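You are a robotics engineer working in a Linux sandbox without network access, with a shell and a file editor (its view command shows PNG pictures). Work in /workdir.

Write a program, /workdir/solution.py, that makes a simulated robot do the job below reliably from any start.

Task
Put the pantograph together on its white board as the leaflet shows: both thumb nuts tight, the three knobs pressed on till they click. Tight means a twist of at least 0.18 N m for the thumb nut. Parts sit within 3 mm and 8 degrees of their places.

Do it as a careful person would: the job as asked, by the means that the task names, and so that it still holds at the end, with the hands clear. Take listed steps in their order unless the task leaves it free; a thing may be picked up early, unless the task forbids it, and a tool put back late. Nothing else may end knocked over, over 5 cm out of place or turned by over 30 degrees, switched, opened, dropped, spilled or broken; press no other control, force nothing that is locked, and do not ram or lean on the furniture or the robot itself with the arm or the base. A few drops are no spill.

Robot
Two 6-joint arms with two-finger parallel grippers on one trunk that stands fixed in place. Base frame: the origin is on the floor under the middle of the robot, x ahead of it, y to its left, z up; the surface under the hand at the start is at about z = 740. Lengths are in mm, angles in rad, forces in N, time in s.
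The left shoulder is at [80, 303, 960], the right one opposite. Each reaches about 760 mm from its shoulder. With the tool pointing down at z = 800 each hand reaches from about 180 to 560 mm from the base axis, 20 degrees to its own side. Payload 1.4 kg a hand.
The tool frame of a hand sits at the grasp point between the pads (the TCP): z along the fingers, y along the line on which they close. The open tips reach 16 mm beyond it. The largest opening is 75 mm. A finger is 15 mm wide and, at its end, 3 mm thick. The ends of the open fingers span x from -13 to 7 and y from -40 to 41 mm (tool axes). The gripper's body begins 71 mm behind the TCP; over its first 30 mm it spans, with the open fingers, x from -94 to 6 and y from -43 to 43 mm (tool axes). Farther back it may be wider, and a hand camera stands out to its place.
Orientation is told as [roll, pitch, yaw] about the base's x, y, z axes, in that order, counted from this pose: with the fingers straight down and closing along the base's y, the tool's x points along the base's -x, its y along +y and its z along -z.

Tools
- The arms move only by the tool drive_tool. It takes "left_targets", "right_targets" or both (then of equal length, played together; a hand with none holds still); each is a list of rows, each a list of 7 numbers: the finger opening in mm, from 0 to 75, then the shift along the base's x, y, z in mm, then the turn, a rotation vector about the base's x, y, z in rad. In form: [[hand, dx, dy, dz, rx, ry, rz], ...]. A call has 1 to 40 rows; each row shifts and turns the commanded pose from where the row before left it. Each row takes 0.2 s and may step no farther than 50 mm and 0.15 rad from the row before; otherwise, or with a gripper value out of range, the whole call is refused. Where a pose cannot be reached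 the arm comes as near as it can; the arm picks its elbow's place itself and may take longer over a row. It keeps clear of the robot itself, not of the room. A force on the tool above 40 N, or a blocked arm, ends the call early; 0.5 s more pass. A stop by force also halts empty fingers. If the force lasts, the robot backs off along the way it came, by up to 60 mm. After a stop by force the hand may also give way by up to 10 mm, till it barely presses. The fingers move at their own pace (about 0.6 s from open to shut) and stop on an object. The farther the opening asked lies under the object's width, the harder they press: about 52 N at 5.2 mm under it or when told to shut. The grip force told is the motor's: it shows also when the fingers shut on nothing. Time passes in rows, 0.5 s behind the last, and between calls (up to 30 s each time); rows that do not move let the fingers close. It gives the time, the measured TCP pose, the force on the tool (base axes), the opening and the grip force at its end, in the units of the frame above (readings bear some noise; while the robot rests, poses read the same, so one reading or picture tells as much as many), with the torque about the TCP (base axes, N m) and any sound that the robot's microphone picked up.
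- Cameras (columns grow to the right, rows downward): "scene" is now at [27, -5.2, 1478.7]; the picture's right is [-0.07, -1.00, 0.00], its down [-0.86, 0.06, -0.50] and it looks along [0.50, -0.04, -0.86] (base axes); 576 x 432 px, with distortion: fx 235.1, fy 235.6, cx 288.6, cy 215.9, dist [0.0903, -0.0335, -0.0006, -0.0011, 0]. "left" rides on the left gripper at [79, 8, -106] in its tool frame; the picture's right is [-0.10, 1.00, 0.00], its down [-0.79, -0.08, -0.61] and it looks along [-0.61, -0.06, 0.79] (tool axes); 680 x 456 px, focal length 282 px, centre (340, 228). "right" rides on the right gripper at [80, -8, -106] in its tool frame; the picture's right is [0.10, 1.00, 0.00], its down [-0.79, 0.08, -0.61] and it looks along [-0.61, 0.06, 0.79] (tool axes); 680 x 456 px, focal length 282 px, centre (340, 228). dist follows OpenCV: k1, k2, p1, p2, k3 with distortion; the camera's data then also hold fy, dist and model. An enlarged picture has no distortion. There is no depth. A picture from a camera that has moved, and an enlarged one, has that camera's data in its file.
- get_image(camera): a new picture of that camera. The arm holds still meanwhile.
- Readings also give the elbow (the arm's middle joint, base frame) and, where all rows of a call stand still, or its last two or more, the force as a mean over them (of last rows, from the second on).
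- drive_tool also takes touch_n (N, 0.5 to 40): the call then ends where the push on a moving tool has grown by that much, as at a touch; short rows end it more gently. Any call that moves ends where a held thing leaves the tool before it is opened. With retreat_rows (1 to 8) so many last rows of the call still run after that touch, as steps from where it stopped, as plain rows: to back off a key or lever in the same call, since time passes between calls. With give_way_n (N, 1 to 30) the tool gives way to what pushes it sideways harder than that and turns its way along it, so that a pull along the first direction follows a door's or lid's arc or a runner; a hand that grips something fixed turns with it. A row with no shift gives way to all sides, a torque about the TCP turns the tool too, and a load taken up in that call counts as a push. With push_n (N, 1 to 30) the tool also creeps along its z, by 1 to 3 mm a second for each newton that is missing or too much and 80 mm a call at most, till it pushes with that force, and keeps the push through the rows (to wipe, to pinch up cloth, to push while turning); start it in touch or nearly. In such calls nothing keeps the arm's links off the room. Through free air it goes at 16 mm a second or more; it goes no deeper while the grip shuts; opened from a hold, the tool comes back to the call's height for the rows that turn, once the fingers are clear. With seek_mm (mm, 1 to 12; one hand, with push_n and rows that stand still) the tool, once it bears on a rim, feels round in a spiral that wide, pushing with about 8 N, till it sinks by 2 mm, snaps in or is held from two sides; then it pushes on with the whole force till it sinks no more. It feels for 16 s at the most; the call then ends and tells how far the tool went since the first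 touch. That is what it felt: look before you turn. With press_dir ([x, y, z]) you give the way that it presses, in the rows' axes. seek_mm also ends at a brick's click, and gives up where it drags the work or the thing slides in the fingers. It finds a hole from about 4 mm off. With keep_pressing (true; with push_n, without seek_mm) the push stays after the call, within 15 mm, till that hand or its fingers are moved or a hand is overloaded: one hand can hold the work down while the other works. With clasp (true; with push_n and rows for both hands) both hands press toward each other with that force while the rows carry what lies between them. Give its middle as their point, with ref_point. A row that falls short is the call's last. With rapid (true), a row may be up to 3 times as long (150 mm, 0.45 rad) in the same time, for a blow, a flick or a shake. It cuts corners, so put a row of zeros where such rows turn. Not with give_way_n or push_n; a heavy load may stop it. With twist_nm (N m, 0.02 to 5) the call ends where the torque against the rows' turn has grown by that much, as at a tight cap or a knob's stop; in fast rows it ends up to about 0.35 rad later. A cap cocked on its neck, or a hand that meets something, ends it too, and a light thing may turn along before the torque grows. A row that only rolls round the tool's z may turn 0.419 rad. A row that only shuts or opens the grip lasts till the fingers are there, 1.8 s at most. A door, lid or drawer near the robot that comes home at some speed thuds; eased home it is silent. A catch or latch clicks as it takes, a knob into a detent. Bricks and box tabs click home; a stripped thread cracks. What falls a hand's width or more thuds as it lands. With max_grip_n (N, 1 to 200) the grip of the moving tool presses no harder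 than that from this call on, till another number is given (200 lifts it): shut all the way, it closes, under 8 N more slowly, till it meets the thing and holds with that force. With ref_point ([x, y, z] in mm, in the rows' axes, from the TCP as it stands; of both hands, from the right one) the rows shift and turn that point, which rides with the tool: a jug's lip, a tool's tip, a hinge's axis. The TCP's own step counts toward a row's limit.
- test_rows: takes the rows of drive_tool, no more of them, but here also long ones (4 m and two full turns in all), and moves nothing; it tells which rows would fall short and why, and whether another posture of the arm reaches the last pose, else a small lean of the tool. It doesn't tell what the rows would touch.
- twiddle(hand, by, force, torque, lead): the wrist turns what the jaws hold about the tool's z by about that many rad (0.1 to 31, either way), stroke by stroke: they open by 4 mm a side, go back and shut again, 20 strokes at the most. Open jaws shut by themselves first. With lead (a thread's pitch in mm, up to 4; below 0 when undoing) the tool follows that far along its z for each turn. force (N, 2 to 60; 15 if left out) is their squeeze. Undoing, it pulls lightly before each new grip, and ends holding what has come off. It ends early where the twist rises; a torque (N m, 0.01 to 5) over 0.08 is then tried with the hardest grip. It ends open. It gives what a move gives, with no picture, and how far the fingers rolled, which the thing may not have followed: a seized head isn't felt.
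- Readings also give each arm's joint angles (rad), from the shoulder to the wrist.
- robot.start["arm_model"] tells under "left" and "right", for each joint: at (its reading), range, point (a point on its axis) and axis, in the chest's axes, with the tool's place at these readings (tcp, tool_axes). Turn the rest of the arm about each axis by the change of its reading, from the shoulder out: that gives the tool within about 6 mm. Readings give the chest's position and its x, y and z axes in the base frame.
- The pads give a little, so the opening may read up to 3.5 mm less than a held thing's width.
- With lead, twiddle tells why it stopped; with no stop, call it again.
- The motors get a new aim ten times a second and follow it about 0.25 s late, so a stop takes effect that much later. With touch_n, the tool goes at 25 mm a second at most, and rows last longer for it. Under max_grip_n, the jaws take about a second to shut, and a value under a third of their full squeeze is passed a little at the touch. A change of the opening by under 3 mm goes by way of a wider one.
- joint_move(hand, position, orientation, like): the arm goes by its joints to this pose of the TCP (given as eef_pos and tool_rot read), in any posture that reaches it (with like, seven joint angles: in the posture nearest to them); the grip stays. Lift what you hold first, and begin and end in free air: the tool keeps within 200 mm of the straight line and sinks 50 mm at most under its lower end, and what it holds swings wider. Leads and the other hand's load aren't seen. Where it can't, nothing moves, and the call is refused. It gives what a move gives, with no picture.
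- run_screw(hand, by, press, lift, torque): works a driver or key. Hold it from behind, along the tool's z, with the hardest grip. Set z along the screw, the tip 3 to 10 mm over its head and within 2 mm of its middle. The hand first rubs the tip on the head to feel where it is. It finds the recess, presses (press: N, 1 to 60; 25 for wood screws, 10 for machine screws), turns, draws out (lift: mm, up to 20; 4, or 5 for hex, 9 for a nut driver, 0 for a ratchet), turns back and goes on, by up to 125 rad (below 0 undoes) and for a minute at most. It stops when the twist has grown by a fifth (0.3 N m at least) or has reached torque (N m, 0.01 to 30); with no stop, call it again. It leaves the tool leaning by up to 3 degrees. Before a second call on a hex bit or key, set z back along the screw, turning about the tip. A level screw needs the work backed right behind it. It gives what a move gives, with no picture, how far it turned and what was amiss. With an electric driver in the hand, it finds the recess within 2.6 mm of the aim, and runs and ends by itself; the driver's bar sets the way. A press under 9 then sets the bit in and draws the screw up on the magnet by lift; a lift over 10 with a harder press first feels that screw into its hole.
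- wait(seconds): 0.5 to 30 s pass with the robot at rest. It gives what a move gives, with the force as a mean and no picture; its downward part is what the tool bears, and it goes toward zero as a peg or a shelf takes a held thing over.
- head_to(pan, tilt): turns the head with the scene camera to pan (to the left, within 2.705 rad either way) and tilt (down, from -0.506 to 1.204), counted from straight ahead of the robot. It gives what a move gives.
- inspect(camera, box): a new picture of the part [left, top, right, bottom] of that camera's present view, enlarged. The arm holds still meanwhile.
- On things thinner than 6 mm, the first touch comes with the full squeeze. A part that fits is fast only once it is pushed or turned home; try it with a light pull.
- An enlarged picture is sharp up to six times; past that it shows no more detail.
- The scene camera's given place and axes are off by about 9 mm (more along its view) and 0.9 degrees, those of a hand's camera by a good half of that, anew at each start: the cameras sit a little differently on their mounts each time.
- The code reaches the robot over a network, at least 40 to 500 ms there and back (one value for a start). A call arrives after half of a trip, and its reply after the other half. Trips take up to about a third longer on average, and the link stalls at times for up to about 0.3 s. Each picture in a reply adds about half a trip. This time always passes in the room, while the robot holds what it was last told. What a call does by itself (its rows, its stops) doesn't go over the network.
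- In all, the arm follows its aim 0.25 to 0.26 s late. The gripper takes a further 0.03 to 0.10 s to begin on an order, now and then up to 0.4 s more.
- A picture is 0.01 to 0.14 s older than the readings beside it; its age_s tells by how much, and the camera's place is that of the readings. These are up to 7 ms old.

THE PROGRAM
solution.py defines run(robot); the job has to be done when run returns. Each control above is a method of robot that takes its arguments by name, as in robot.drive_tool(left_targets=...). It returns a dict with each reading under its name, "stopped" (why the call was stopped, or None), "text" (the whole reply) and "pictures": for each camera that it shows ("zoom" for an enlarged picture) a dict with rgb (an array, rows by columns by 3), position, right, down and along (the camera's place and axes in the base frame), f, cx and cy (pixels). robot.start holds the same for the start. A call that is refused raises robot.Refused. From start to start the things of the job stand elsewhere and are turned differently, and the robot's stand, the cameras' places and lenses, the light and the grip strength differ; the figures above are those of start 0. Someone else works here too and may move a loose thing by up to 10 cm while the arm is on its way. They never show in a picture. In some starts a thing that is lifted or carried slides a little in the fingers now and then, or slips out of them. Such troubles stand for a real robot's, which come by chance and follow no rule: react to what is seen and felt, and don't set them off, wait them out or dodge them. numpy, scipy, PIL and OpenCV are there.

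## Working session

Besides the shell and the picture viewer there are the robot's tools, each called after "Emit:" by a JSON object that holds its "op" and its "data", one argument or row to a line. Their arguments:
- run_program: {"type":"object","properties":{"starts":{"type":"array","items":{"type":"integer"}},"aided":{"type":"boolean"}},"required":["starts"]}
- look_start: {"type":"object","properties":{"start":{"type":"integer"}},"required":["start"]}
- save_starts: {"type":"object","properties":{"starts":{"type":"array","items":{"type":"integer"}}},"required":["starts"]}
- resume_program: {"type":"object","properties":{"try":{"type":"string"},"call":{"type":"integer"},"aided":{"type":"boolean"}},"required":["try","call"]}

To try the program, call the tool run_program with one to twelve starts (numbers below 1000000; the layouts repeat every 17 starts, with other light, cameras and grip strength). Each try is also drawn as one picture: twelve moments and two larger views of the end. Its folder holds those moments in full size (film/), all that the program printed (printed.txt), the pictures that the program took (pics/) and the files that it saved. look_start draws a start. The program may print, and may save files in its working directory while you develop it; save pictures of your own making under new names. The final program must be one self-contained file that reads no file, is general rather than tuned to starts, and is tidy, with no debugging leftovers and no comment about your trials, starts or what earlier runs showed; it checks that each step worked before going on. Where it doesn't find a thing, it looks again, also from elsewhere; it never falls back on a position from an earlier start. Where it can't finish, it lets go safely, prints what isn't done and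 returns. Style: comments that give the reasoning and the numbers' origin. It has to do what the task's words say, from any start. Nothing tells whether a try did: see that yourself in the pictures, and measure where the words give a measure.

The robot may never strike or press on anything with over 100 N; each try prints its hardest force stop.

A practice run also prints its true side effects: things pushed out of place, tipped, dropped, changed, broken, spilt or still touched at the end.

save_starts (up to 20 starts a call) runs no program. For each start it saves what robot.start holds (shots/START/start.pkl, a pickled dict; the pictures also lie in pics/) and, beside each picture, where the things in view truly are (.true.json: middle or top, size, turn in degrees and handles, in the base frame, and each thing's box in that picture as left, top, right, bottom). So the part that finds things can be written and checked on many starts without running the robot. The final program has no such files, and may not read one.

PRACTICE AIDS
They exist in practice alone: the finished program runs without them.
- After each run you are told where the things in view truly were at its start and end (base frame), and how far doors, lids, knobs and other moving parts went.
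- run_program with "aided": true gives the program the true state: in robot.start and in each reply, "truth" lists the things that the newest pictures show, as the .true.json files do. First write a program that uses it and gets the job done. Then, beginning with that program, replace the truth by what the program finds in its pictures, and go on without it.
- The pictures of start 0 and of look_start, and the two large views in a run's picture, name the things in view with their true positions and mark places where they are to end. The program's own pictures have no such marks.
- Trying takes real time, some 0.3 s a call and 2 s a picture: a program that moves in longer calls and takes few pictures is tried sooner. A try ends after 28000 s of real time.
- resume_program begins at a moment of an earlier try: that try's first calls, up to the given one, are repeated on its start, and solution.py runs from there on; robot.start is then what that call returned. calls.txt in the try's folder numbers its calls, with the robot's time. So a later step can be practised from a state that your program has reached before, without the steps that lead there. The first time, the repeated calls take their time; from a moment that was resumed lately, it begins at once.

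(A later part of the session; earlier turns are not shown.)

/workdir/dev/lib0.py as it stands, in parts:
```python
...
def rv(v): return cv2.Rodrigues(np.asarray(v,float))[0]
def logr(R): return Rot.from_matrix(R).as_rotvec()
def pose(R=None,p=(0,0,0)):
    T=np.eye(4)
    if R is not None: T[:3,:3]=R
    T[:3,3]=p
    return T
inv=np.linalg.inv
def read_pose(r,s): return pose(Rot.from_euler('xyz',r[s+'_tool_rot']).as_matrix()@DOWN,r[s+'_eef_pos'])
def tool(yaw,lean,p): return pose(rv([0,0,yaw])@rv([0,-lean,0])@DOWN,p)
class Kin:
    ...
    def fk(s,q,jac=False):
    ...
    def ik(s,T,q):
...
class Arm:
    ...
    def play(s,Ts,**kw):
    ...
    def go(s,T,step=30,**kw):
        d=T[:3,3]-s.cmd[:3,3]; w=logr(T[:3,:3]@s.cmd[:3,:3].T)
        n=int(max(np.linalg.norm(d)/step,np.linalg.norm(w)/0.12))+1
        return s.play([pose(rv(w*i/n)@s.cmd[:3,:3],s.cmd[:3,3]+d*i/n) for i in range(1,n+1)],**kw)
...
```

```bash
cd /workdir/dev && cat > b2.py <<'EOF'
from b0 import *
out=pickle.load(open('fix5b.pkl','rb'))
def grav(k,q):
    T,Jm=k.fk(q,True); A,P=k.A,k.P
    ms=[(1,1.3,(P[1]+P[2])/2),(2,1.0,(P[2]+P[3])/2),(3,.45,(P[3]+P[4])/2),(4,.4,P[5]),(5,.7,T[:3,3]+T[:3,:3]@[-35,0,-100])]
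    t=np.zeros(6)
    for j,m,c in ms:
        for i in range(j+1): t[i]+=A[i]@np.cross(c-P[i],[0,0,-m*9.81e-3])
    return t
for st,o in out.items():
  for s in('left','right'):
    k=Kin(o['start'],s)
    R=[r for r in o['res'] if r['side']==s and r['good']>0.85 and r['info']['sd'][:3].max()<1.5]
    Ms=[inv(read_pose(r['r'],s))@r['Cr'] for r in R]; M=pose(Rot.from_matrix([m[:3,:3] for m in Ms]).mean().as_matrix(),np.mean([m[:3,3] for m in Ms],0))
    qj=np.array([np.array(r['r'][s+'_joint angles'])[J] for r in R])
    qe=np.array([k.ik(read_pose(r['r'],s),q)[0] for r,q in zip(R,qj)])
    qc=np.array([k.ik(r['Cr']@inv(M),q)[0] for r,q in zip(R,qj)])
    tau=np.array([grav(k,q) for q in qj])
    Tt=[o['B']@r['C']@inv(M) for r in R]
    line=f'{st} {s} {len(R)}'
    for nm,Q in(('j',qj),('e',qe),('c',qc)):
        sd=np.r_[[.05]*6,[.01]*6,[5]*3,[.01]*3,[1]*3]
        def f(x):
            x=x*sd; e=[]
            for q,t,T in zip(Q,tau,Tt):
                F=pose(None,x[18:21])@k.fk(q+x[:6]+x[6:12]*t)@pose(rv(x[15:18]),x[12:15])
                e.append(np.r_[(F[:3,3]-T[:3,3])/.5,logr(F[:3,:3]@T[:3,:3].T)/.003])
            return np.r_[np.ravel(e),x/sd]
        so=least_squares(f,np.zeros(21),loss='soft_l1'); e=so.fun[:-21].reshape(-1,6)*np.r_[[.5]*3,[3]*3]
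        line+=f' {nm}{e.std(0)}'
    x=so.x*sd
    print(line); print('    off',x[:6]*1000,'comp',x[6:12]*1000,'cam',x[12:15],x[15:18]*1000,'base',x[18:])
    if st==3 and s=='right':
        for q,t,ee in zip(Q,tau,e):
            print('      ',-np.linalg.solve(k.fk(q,True)[1],ee*np.r_[1,1,1,[1e-3]*3])*1000,t,q)
EOF
time python3 b2.py
```

```text
0 left 37 j[ 2.4   2.59  3.2  10.03  8.79  6.11] e[2.26 2.57 3.19 9.83 8.5  6.  ] c[ 2.24  2.65  3.1  10.05  8.76  6.04]
    off [ 17.63 -20.03  -1.4   45.38  75.34 -21.46] comp [ 0.    2.78  1.2  15.93  1.66 -0.02] cam [-2.82  0.56  3.1 ] [14.24 10.53  0.68] base [10.87 -2.26 -3.57]
0 right 38 j[1.68 1.9  2.38 6.96 7.5  2.37] e[1.76 1.93 2.41 7.43 7.74 2.4 ] c[1.93 2.04 2.79 8.29 8.54 2.4 ]
    off [ -5.6  -12.69 -27.14  95.7   -6.42  50.78] comp [ 0.    1.15  1.39 12.54 14.23 -0.01] cam [-2.7  -2.1   5.58] [1.95 3.67 1.79] base [ 15.81  -1.84 -13.21]
3 left 40 j[0.68 0.61 0.77 2.66 2.29 4.07] e[0.59 0.59 0.78 2.41 2.35 3.63] c[0.61 0.64 0.78 2.73 2.3  3.99]
    off [ -6.68 -14.63  11.99   6.87   1.64  41.32] comp [-0.    1.4   1.45 11.59  8.59 -0.04] cam [ 2.1  -1.34  3.87] [ 7.83 -4.11 -1.05] base [ 5.05  0.14 -2.47]
3 right 40 j[0.72 0.86 0.87 2.76 2.22 3.79] e[0.74 0.76 0.85 2.56 2.24 3.77] c[0.73 0.76 0.76 2.42 2.25 3.73]
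    off [ -5.18 -18.27  10.49  34.29  -1.73  -3.03] comp [ 0.    1.19  0.68  8.49 20.82 -0.  ] cam [ 5.7  -2.08 -3.2 ] [1.48 8.98 0.23] base [10.57  1.3  -6.  ]
       [-2.99 -0.9  -2.21 -1.94 -3.49 -1.84] [ 0.    9.91  5.01  0.04  0.02 -0.  ] [0.68 0.63 1.37 1.13 1.57 0.33]
       [ 2.32 -0.38  1.24 -4.83 -4.4  -3.53] [ 0.    3.08  5.21  1.05 -0.09 -0.  ] [ 0.68 -0.26  2.68 -0.02  1.81  0.27]
       [ 0.49 -0.8  -1.9   1.21 -0.34 -2.  ] [ 0.    9.27  4.83  0.09  0.06 -0.  ] [0.66 0.57 1.61 0.96 1.58 1.43]
       [-1.61  0.4   2.8  -2.13  1.43 -4.06] [0.   9.26 5.41 0.99 0.03 0.  ] [ 1.09  0.48  1.85  0.14  1.49 -0.11]
       [ 2.27 -1.46  0.66  1.99  1.72  0.89] [ 0.   10.54  5.04  0.09  0.06 -0.  ] [0.74 0.73 1.3  1.1  1.58 1.41]
       [-2.59  0.42  1.21  0.85  0.26  1.31] [0.   8.37 4.87 0.16 0.   0.  ] [0.81 0.43 1.76 0.86 1.6  0.32]
       [-0.98  1.16 -1.1  -0.89 -0.01  4.22] [ 0.    8.67  4.93  0.06 -0.05  0.  ] [ 0.9   0.46  1.63  1.04  1.57 -1.05]
       [-2.81 -1.79  2.54 -1.39 -5.18 -7.24] [ 0.    8.13  5.18  0.87 -0.08  0.  ] [0.89 0.36 2.   0.19 1.77 0.27]
       [ 2.93  3.02  1.41 -3.82  8.66  8.61] [ 0.   12.12  5.1   0.04 -0.01  0.  ] [ 1.19  1.    0.75  1.38  1.58 -0.08]
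       [-3.82  1.1  -4.58  2.85 -4.   -3.82] [0.   4.72 4.95 0.81 0.02 0.  ] [ 0.55 -0.03  2.46  0.18  1.53 -0.07]
       [-0.64  4.13 -1.22 -0.86  6.37  2.57] [ 0.   11.29  5.08  0.07  0.05 -0.  ] [1.08 0.85 1.12 1.16 1.58 1.05]
       [-1.66 -0.11 -0.5   1.18 -1.49 -1.13] [0.   9.17 4.71 0.07 0.01 0.  ] [0.65 0.57 1.66 0.9  1.59 0.36]
       [-0.32  2.71  2.85 -1.19  1.1   6.27] [ 0.    8.25  4.75  0.07 -0.06 -0.  ] [ 1.12  0.43  1.77  0.94  1.57 -1.33]
       [ 2.07 -0.89  1.23 -2.99 -1.13 -6.81] [ 0.    8.19  5.5   0.91 -0.18  0.  ] [0.98 0.33 1.92 0.27 2.01 0.53]
       [ 1.22 -0.4   0.16 -2.31  2.62 -0.46] [ 0.    7.55  4.52  0.07  0.03 -0.  ] [0.87 0.38 1.94 0.82 1.58 0.67]
       [ 2.65 -0.35  0.95  0.9  -0.16 -3.53] [0.   4.67 4.78 0.87 0.05 0.  ] [ 0.82 -0.02  2.52  0.07  1.46 -0.17]
       [-2.03 -2.29 -0.69 -0.42 -3.15 -4.14] [ 0.    6.98  4.64  0.07  0.05 -0.  ] [0.44 0.29 1.97 0.87 1.58 0.97]
       [-4.81  0.41  1.85 -3.55 -1.38  0.3 ] [ 0.    5.85  4.52  0.28 -0.   -0.  ] [0.6  0.16 2.23 0.59 1.59 0.1 ]
       [ 1.1   3.93 -2.22 -1.13  3.68  4.92] [ 0.   11.72  5.13  0.07 -0.05  0.  ] [ 1.11  0.91  0.97  1.25  1.56 -0.97]
       [ 3.99  1.61  0.19 -1.66 -2.57 -4.25] [ 0.    2.1   5.7   0.88 -0.06 -0.  ] [ 0.9  -0.45  2.57  0.44  1.72  0.22]
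       [-1.07  0.22  3.24 -5.07  5.88  1.68] [0.   7.83 4.65 0.05 0.01 0.  ] [0.93 0.39 1.86 0.88 1.58 0.23]
       [ 0.91  0.91  3.98 -3.39  3.24  2.28] [ 0.   11.17  5.24  0.19  0.01 -0.  ] [1.14 0.79 1.11 1.13 1.6  0.43]
       [-2.82 -1.09  0.6   1.83 -4.1  -5.21] [0.   6.26 4.66 0.07 0.05 0.  ] [0.5  0.2  2.05 0.9  1.58 1.35]
       [-2.81 -0.24 -2.65  3.34 -1.56 -3.39] [0.   9.53 5.68 0.8  0.05 0.  ] [ 0.87  0.48  1.61  0.53  1.44 -0.22]
       [ 7.27  0.42  2.64 -3.55  2.1   7.54] [ 0.    5.89  4.21  0.04 -0.02 -0.  ] [ 0.78  0.2   2.21  0.72  1.56 -0.39]
       [ 1.36 -1.21 -1.85 -1.33 -3.2  -3.11] [ 0.   10.11  5.12  0.13  0.01 -0.  ] [0.64 0.65 1.34 1.1  1.59 0.36]
       [ 1.34  1.17  1.65 -1.09  4.48  4.39] [0.   9.52 4.87 0.01 0.01 0.  ] [0.95 0.59 1.51 1.05 1.57 0.22]
       [-0.78  3.49 -0.93 -2.5   0.75 -5.09] [ 0.    9.89  5.54  0.86 -0.15  0.  ] [1.1  0.55 1.65 0.36 1.93 0.49]
       [ 4.04  0.18 -0.21 -1.77  3.92  3.99] [0.   9.7  4.98 0.05 0.01 0.  ] [0.92 0.6  1.44 1.08 1.58 0.29]
       [ 2.47  0.55 -5.11  2.05 -0.8   0.21] [ 0.   11.77  5.2   0.13  0.02 -0.  ] [0.78 0.91 0.9  1.26 1.59 0.49]
       [ 2.87 -0.02 -4.21  2.79 -0.52  1.35] [ 0.   11.85  5.2   0.12  0.02 -0.  ] [0.77 0.93 0.87 1.27 1.59 0.48]
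       [ 2.86 -1.05 -2.01  1.59  0.12  3.68] [ 0.   11.88  5.2   0.13  0.02 -0.  ] [0.77 0.94 0.87 1.28 1.59 0.47]
       [ 0.63 -0.12 -1.42  2.62 -1.74 -0.37] [ 0.   11.88  5.2   0.13  0.01 -0.  ] [0.77 0.94 0.86 1.28 1.6  0.47]
       [-0.45  0.52 -1.4   2.31 -1.    0.65] [ 0.   11.84  5.17  0.09  0.01  0.  ] [0.77 0.94 0.89 1.27 1.6  0.49]
       [-3.01  0.16  0.08  0.76 -1.37 -0.74] [ 0.   11.82  5.14  0.08  0.02  0.  ] [0.77 0.94 0.92 1.26 1.6  0.51]
       [-3.32 -1.75  2.41 -0.57 -0.28 -0.13] [ 0.   11.83  5.14  0.08  0.02  0.  ] [0.78 0.94 0.91 1.26 1.6  0.51]
       [-2.96  0.15 -1.14  0.17 -0.14  0.47] [ 0.   11.85  5.17  0.1   0.02 -0.  ] [0.78 0.94 0.89 1.27 1.6  0.52]
       [-0.78 -0.76  1.97  0.48  0.02  1.71] [ 0.   11.85  5.17  0.1   0.02  0.  ] [0.78 0.94 0.89 1.27 1.6  0.51]
       [ 1.57  0.48 -0.17  2.17 -0.57  1.24] [ 0.   11.81  5.15  0.08  0.02  0.  ] [0.78 0.93 0.92 1.26 1.6  0.52]
       [ 3.14  0.81 -1.47  1.98 -0.45  2.1 ] [ 0.   11.74  5.14  0.08  0.02  0.  ] [0.77 0.92 0.95 1.25 1.6  0.51]
7 left 39 j[0.5  0.62 0.51 3.12 2.36 3.26] e[0.47 0.61 0.5  3.12 2.31 3.03] c[0.47 0.61 0.56 3.19 2.18 3.15]
    off [ -6.15 -23.2   24.69  19.23 -28.64 -71.3 ] comp [-0.    1.76 -0.69 19.63 12.88 -0.25] cam [-0.84  1.45  4.88] [-8.01 -0.3   1.41] base [11.61 -0.12 -2.64]
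7 right 36 j[ 6.99  4.43  6.51 16.69 15.93  4.11] e[ 6.8   4.07  6.42 14.22 13.97  3.92] c[ 6.5   4.04  6.08 13.88 13.25  4.05]
    off [ -2.94   5.15 -12.97 -91.42  18.16 -29.8 ] comp [ 0.    0.46  0.26  7.48  2.87 -0.03] cam [4.66 8.64 0.61] [ 1.26  4.59 -1.78] base [-26.33   3.92  -0.78]
10 left 39 j[0.73 0.7  0.56 2.49 2.35 3.81] e[0.67 0.67 0.55 2.47 2.32 3.5 ] c[0.63 0.72 0.45 2.33 1.78 3.36]
    off [  6.17 -28.73  17.72  10.66  19.73  20.26] comp [ 0.    1.64  0.02 12.46  5.54 -0.11] cam [11.04  1.48 -6.76] [ 1.7  -0.03 -1.04] base [ 6.64 -0.46 -3.51]
10 right 38 j[1.01 0.88 0.99 2.35 1.79 2.68] e[0.88 0.78 0.89 2.1  1.55 2.46] c[0.9  0.83 0.8  1.99 1.33 2.27]
    off [ -0.71   3.   -22.84 -37.93  31.76 -30.76] comp [-0.    0.2   5.41  4.36 12.28 -0.  ] cam [ 1.53  3.9  -3.76] [-14.65  -3.91  -1.62] base [-9.27  5.05 -0.44]
12 left 40 j[0.66 0.57 0.99 2.48 2.04 4.33] e[0.66 0.6  1.03 2.55 2.09 4.42] c[0.62 0.71 1.04 2.46 1.77 4.5 ]
    off [ -9.89 -24.38  26.46   2.1  -33.12   7.61] comp [-0.    2.02 -0.55 15.1  13.77 -0.06] cam [-2.39  3.9  10.34] [ -0.16 -13.87  -0.85] base [ 6.26  1.79 -3.14]
12 right 39 j[0.87 0.67 0.67 2.22 1.76 2.89] e[0.87 0.63 0.68 2.3  1.84 2.84] c[0.81 0.68 0.62 1.73 1.48 2.82]
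    off [ -3.25 -16.26  11.25 -35.02  -1.18  -1.4 ] comp [ 0.    1.1  -0.13  8.86 11.66 -0.06] cam [ 0.54 -0.51  2.43] [0.77 0.32 0.03] base [-5.99  0.88 -2.81]
real	0m57.225s
user	0m57.137s
sys	0m0.080s
```

```bash
cd /workdir/dev && cat > e3.py <<'EOF'
def run(robot):
    L=Arm(robot,'left');R=Arm(robot,'right');log={}
    def shot(tag,a,P=None,zs=(4,)):
        p=robot.get_image(camera=a.side)['pictures'][a.side]; e=dict(full=p,r={k:v for k,v in a.r.items() if k not in('pictures','truth')},z=[])
        if P is not None:
          for P1,z in zip(np.atleast_2d(P),zs):
            X=np.array([p['right'],p['down'],p['along']])@(np.array(P1)-p['position']); u=X[:2]/X[2]*p['f']+[340,228]
            h=np.array([340,228])/z; u=np.clip(u,h,[680,456]-h)
            e['z'].append(robot.inspect(camera=a.side,box=[int(v) for v in np.r_[u-h,u+h]])['pictures']['zoom'])
        log[tag]=e
    R.go(tool(0,0,[370,-70,800]))
    L.go(tool(-1.57,.7,[370,100,860]));L.go(tool(-1.57,.7,[370,40,830]))
    for w in (75,40,20,0):
        R.w=w;R.play([R.cmd]*3); shot(f'own{w}',R,[370,-70,800],(2,))
        if w in(75,0): shot(f'side{w}',L,[[385,-60,825],[372,-60,800]],(2,4))
    for yaw in (0.6,1.57):
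        R.w=40;R.go(tool(yaw,0,[370,-110,800])); shot(f'own_y{yaw}',R); shot(f'side_y{yaw}',L,[[370,-100,825],[370,-110,800]],(2,4))
    R.w=75
    R.go(tool(0,.4,[370,-250,880]))
    L.go(tool(-1.2,.6,[259,146,825])); shot('post',L,[259,146,775],(3.5,))
    L.go(tool(-.7,.3,[353,68,795])); shot('pocket',L,[353,68,752],(4.5,))
    L.go(tool(-.2,0,[330,200,850]))
    L.go(tool(-.2,0,[260,290,800])); shot('bar1',L,[[213,295,761],[333,272,761]],(4,4))
    L.go(tool(1.2,.5,[333,272,800])); shot('bar2',L,[[333,272,761]],(4,))
    L.go(tool(0,0,[300,300,900]))
    for tag,P,h in [('pfoot',[385,-292,765],815),('knob',[374,-343,749],800),('aknob',[449,-375,749],795),('ring',[477,-469,745],795),('tfoot',[380,-435,765],815),('lead',[295,-377,795],845),('nut',[318,-272,748],805)]:
        yaw=np.arctan2(P[1]+300,P[0]-60)+(.9 if tag in('knob',) else 0)
        R.go(tool(yaw,.35,[P[0],P[1],870]));R.go(tool(yaw,.35,[P[0],P[1],h]));shot(tag,R,P,(4,));R.go(tool(yaw,.35,[P[0],P[1],870]))
    pickle.dump(log,open('log.pkl','wb'))
    R.go(tool(0,.6,[600,-330,900]))
    for x,lean in[(660,.6),(690,.6),(720,.7),(742,.8),(760,.9)]:
        T=tool(0,lean,[x,-300,760])
        print(x,lean,R.k.ik(T,R.qc),robot.test_rows(right_targets=[[75]+list(T[:3,3]-R.cmd[:3,3])+list(logr(T[:3,:3]@R.cmd[:3,:3].T))])['text'][:250])
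EOF
cat lib0.py e3.py > ../solution.py
```

```text
(no output)
```

Emit:
{"op": "run_program", "data": {
  "starts": [3],
  "aided": true
}}

```text
start 3: the program ran to its end; ended at 66 s after 88 calls; force stops 0; side effects: none; picture: runs/006_start3/film.png
truly, at the start (base frame, mm): threaded foot middle [513.0, -259.0, 765.0], turned -37.0 degrees; threaded foot middle [380.0, -435.0, 765.0], turned 84.0 degrees; pivot foot middle [385.0, -292.0, 765.0], turned -107.0 degrees; pivot foot middle [269.0, -304.0, 765.0], turned 35.0 degrees; long bar middle [333.0, 272.0, 756.0], turned -11.0 degrees; short bar middle [343.0, 323.0, 756.0], turned -11.0 degrees; long bar middle [353.0, 375.0, 756.0], turned -11.0 degrees; short bar middle [363.0, 426.0, 756.0], turned -11.0 degrees; lead holder middle [295.0, -377.0, 782.0], turned -90.0 degrees; ring weight middle [477.0, -469.0, 745.0], turned -62.0 degrees; thumb nut middle [318.0, -272.0, 748.0], turned -93.0 degrees; thumb nut middle [626.0, -231.0, 748.0], turned 67.0 degrees; pivot knob middle [374.0, -343.0, 749.0], turned -69.0 degrees; pivot knob middle [241.0, -362.0, 749.0], turned -71.0 degrees; anchor knob middle [449.0, -375.0, 749.0], turned -17.0 degrees; holder block middle [295.0, -377.0, 762.0], turned -90.0 degrees
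truly, at the end (base frame, mm): threaded foot middle [513.0, -259.0, 765.0], turned -37.0 degrees; threaded foot middle [380.0, -435.0, 765.0], turned 84.0 degrees; pivot foot middle [385.0, -292.0, 765.0], turned -107.0 degrees; pivot foot middle [269.0, -304.0, 765.0], turned 35.0 degrees; long bar middle [333.0, 272.0, 756.0], turned -11.0 degrees; short bar middle [343.0, 323.0, 756.0], turned -11.0 degrees; long bar middle [353.0, 375.0, 756.0], turned -11.0 degrees; short bar middle [363.0, 426.0, 756.0], turned -11.0 degrees; lead holder middle [295.0, -377.0, 782.0], turned -90.0 degrees; ring weight middle [477.0, -469.0, 745.0], turned -62.0 degrees; thumb nut middle [318.0, -272.0, 748.0], turned -93.0 degrees; thumb nut middle [626.0, -231.0, 748.0], turned 67.0 degrees; pivot knob middle [374.0, -343.0, 749.0], turned -69.0 degrees; pivot knob middle [241.0, -362.0, 749.0], turned -71.0 degrees; anchor knob middle [449.0, -375.0, 749.0], turned -17.0 degrees; bar rest middle [348.0, 349.0, 746.0], turned -101.0 degrees
660 0.6 (array([ 0.  ,  1.16,  0.98,  0.4 ,  1.57, -0.  ]), np.float64(8.209388738106804e-05)) every row is in reach
690 0.6 (array([ 0.  ,  1.39,  0.52,  0.63,  1.57, -0.  ]), np.float64(3.89621378072761e-05)) every row is in reach
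720 0.7 (array([ 0.  ,  1.52,  0.3 ,  0.62,  1.57, -0.  ]), np.float64(6.910262790896093)) right hand would fall short: row 1 (row 1: the arm is stretched; short by 7.0 mm and 0.0 rad; no clear posture reaches the last pose from here; it does with the tool turned by [0.0, -0.262, 0.0] rad about the base axes)
742 0.8 (array([ 0.  ,  1.56,  0.26,  0.52,  1.57, -0.  ]), np.float64(40.558097317274516)) right hand would fall short: row 1 (row 1: the arm is stretched; short by 10.0 mm and 0.0 rad; no clear posture reaches the last pose from here; it does with the tool turned by [0.0, -0.524, 0.0] rad about the base axes)
760 0.9 (array([ 0.  ,  1.57,  0.3 ,  0.37,  1.57, -0.  ]), np.float64(7.449415875926883)) right hand would fall short: row 1 (row 1: the arm is stretched; short by 8.0 mm and 0.017 rad; no clear posture reaches the last pose from here; it does with the tool turned by [0.0, -0.524, 0.0] rad about the base axes)
```

```bash
cd /workdir/dev && cat > u.py <<'EOF'
import numpy as np,cv2
from PIL import Image
def mont(ims,cols,out='/tmp/m.png',sc=1,names=None):
    ims=[cv2.resize(np.ascontiguousarray(i),None,fx=sc,fy=sc,interpolation=cv2.INTER_AREA if sc<1 else cv2.INTER_CUBIC) for i in ims]
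    h=max(i.shape[0] for i in ims);w=max(i.shape[1] for i in ims)
    M=np.zeros((h*((len(ims)+cols-1)//cols),w*cols,3),np.uint8)
    for k,i in enumerate(ims):
        if names: cv2.putText(i,str(names[k]),(3,14),0,.5,(255,255,0),1)
        M[k//cols*h:k//cols*h+i.shape[0],k%cols*w:k%cols*w+i.shape[1]]=i
    Image.fromarray(M).save(out)
EOF
python3 - <<'EOF'
import pickle
from u import *
L=pickle.load(open('../runs/006_start3/log.pkl','rb'))
ims=[L['side75']['full'],*L['side75']['z'],L['side0']['z'][1],*L['side_y1.57']['z'],L['side_y0.6']['z'][0],L['own20']['z'][0],L['own0']['z'][0]]
mont([(255*(i/255)**.7).astype(np.uint8) for i in ims],3,sc=.85)
ims=[z for k in['post','pocket','bar1','bar2','pfoot','knob','aknob','ring','tfoot','lead','nut'] for z in L[k]['z']]
mont(ims,3,'/tmp/m2.png',.85)
EOF
```

```text
Traceback (most recent call last):
  File "<stdin>", line 5, in <module>
TypeError: unsupported operand type(s) for /: 'dict' and 'int'
```

View /tmp/m.png

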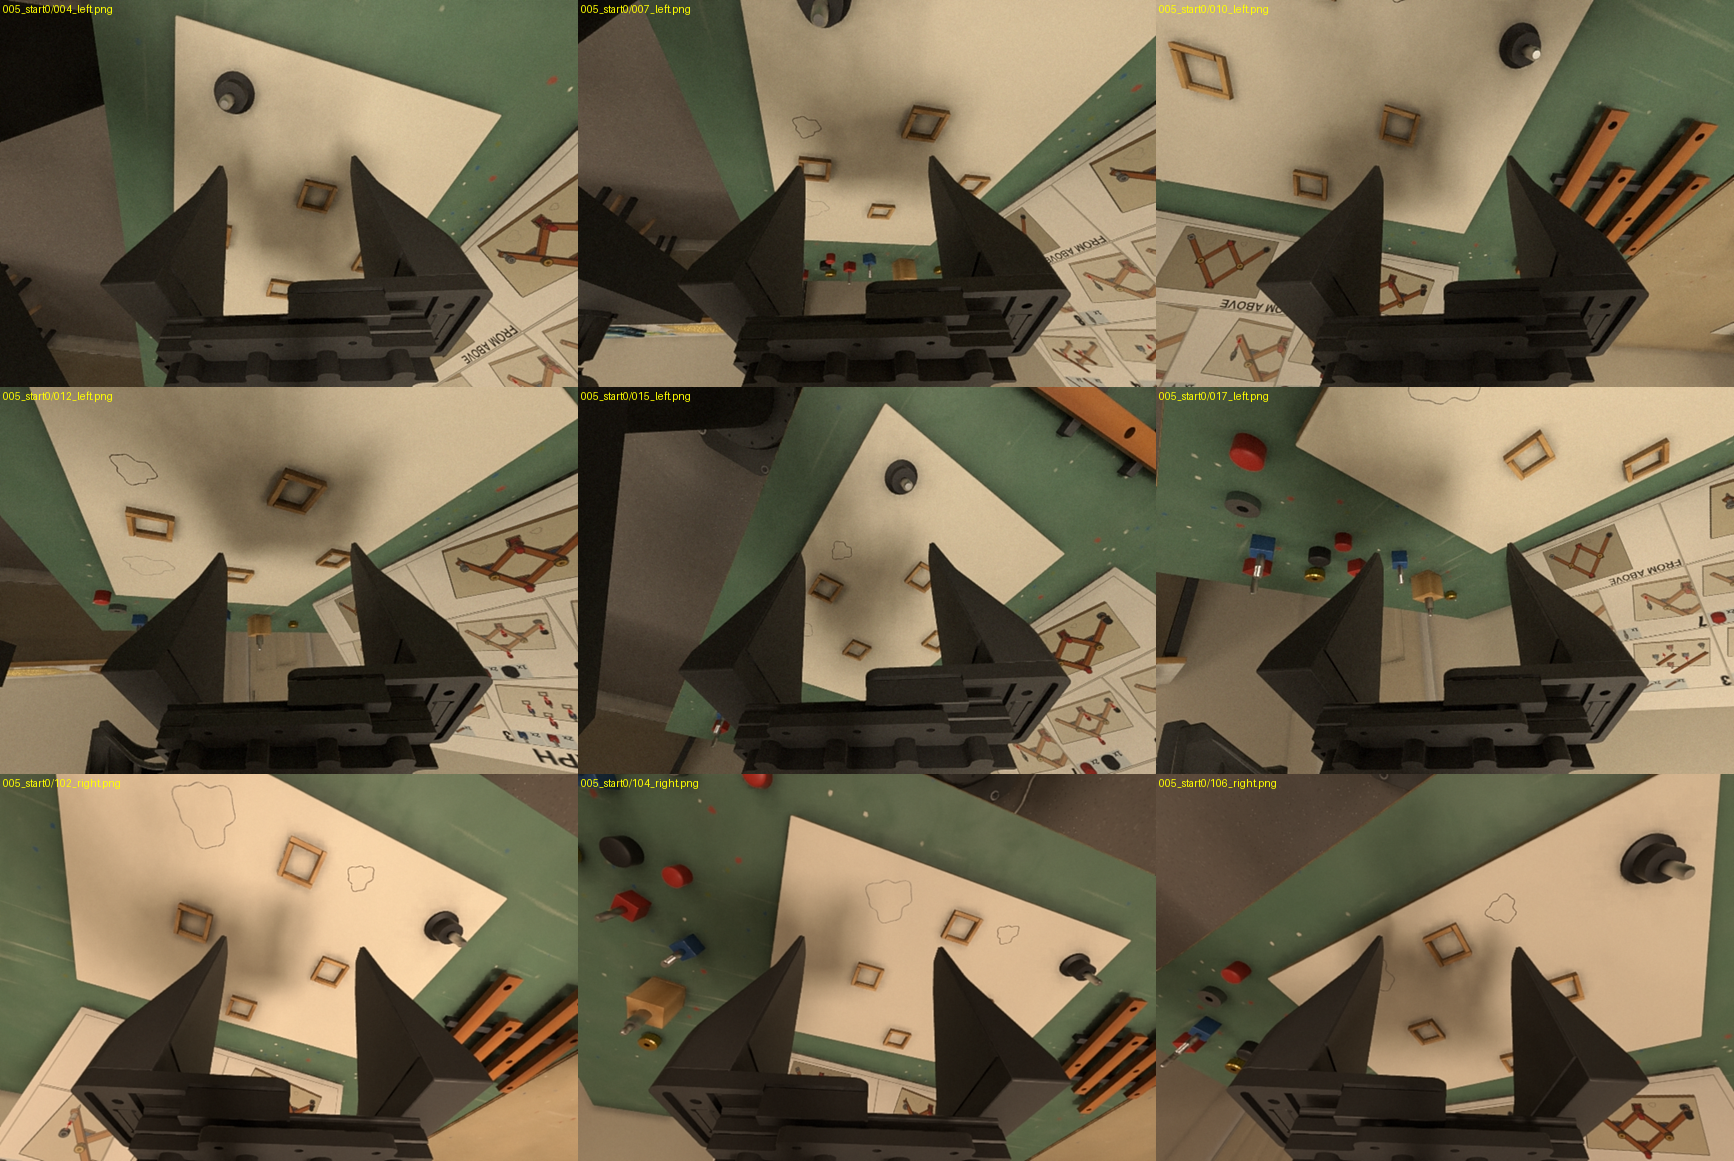

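View /tmp/m2.png

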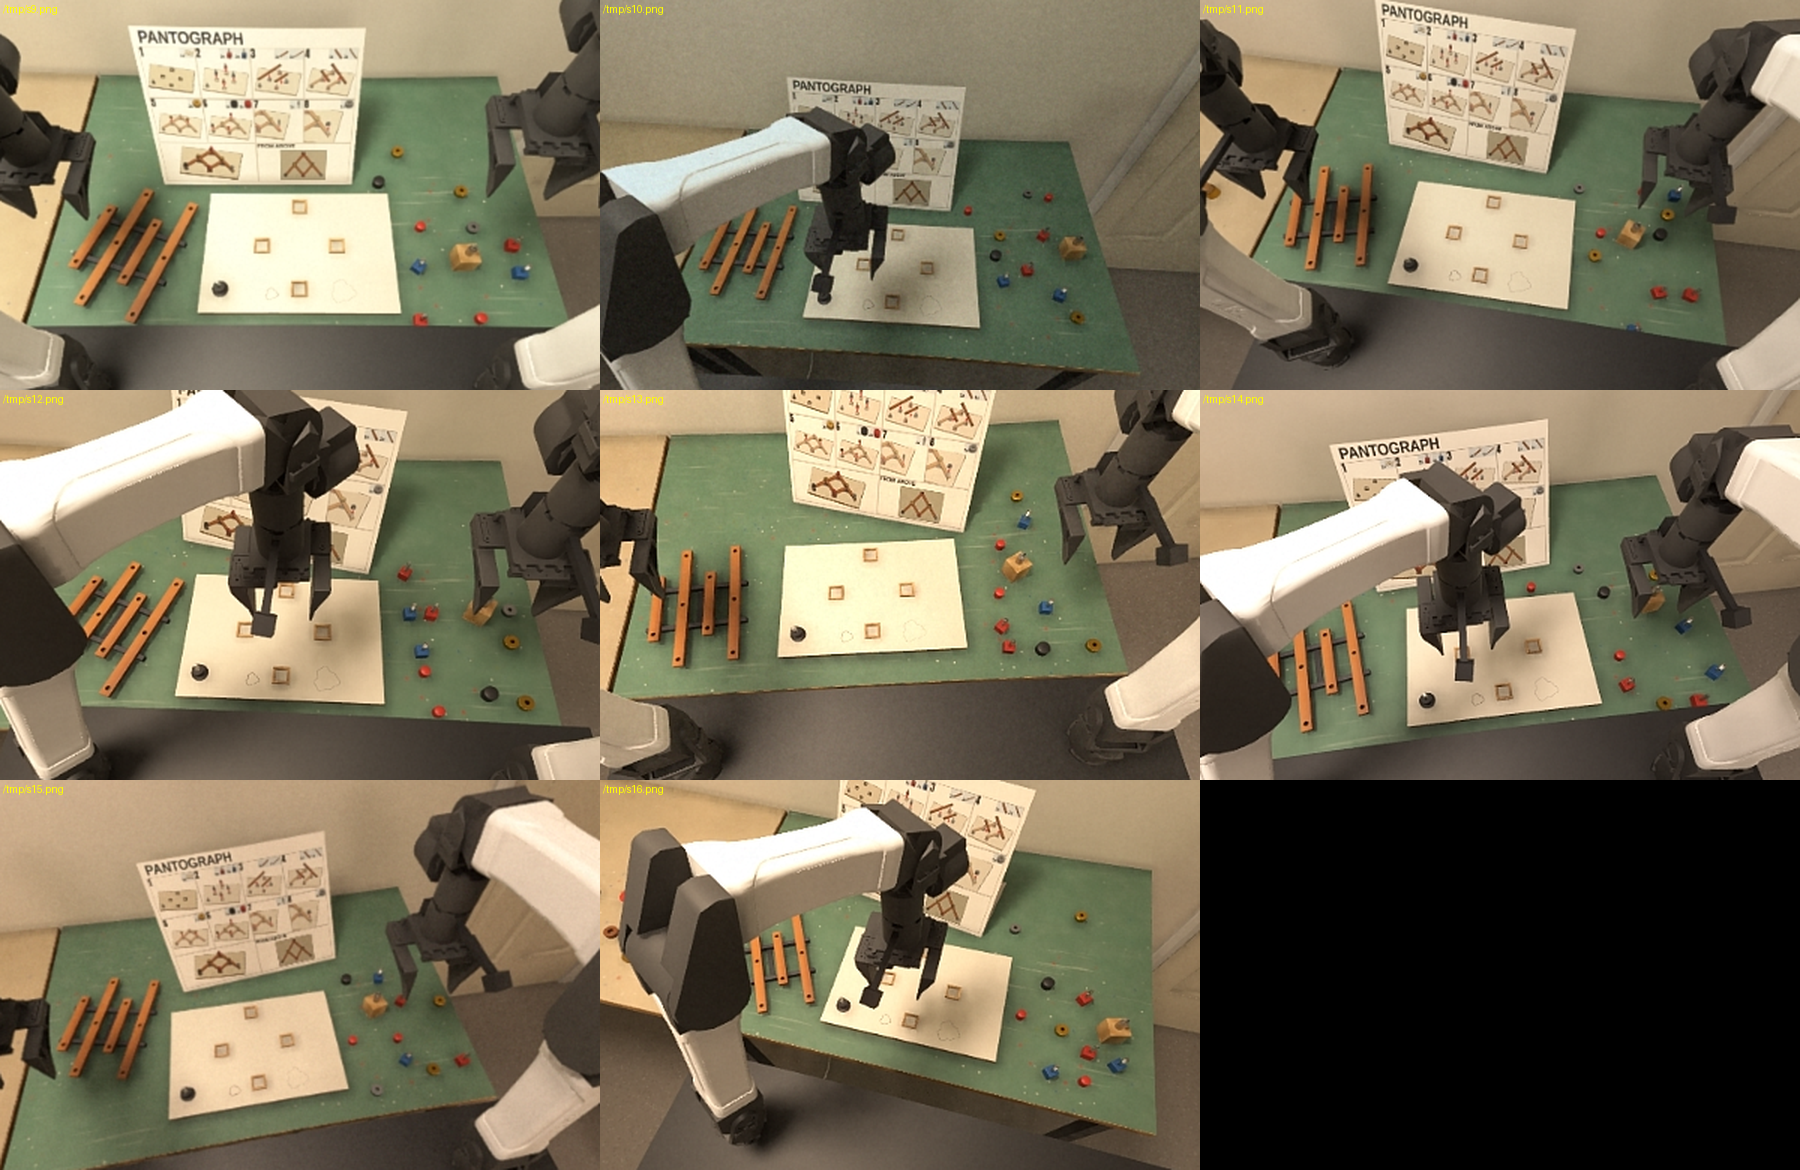

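```bash
cd /workdir/dev && rm -f /tmp/m*.png; python3 - <<'EOF'
import pickle
from u import *
L=pickle.load(open('../runs/006_start3/log.pkl','rb'))
ims=[L['side75']['full'],*L['side75']['z'],L['side0']['z'][1],*L['side_y1.57']['z'],L['side_y0.6']['z'][0],L['own20']['z'][0],L['own0']['z'][0]]
mont([(255*(i['rgb']/255)**.7).astype(np.uint8) for i in ims],3,sc=.8)
ims=[z['rgb'] for k in['post','pocket','bar1','bar2','pfoot','knob','aknob','ring','tfoot','lead','nut'] for z in L[k]['z']]
mont(ims,3,'/tmp/m2.png',.8)
EOF
```

```text
(no output)
```

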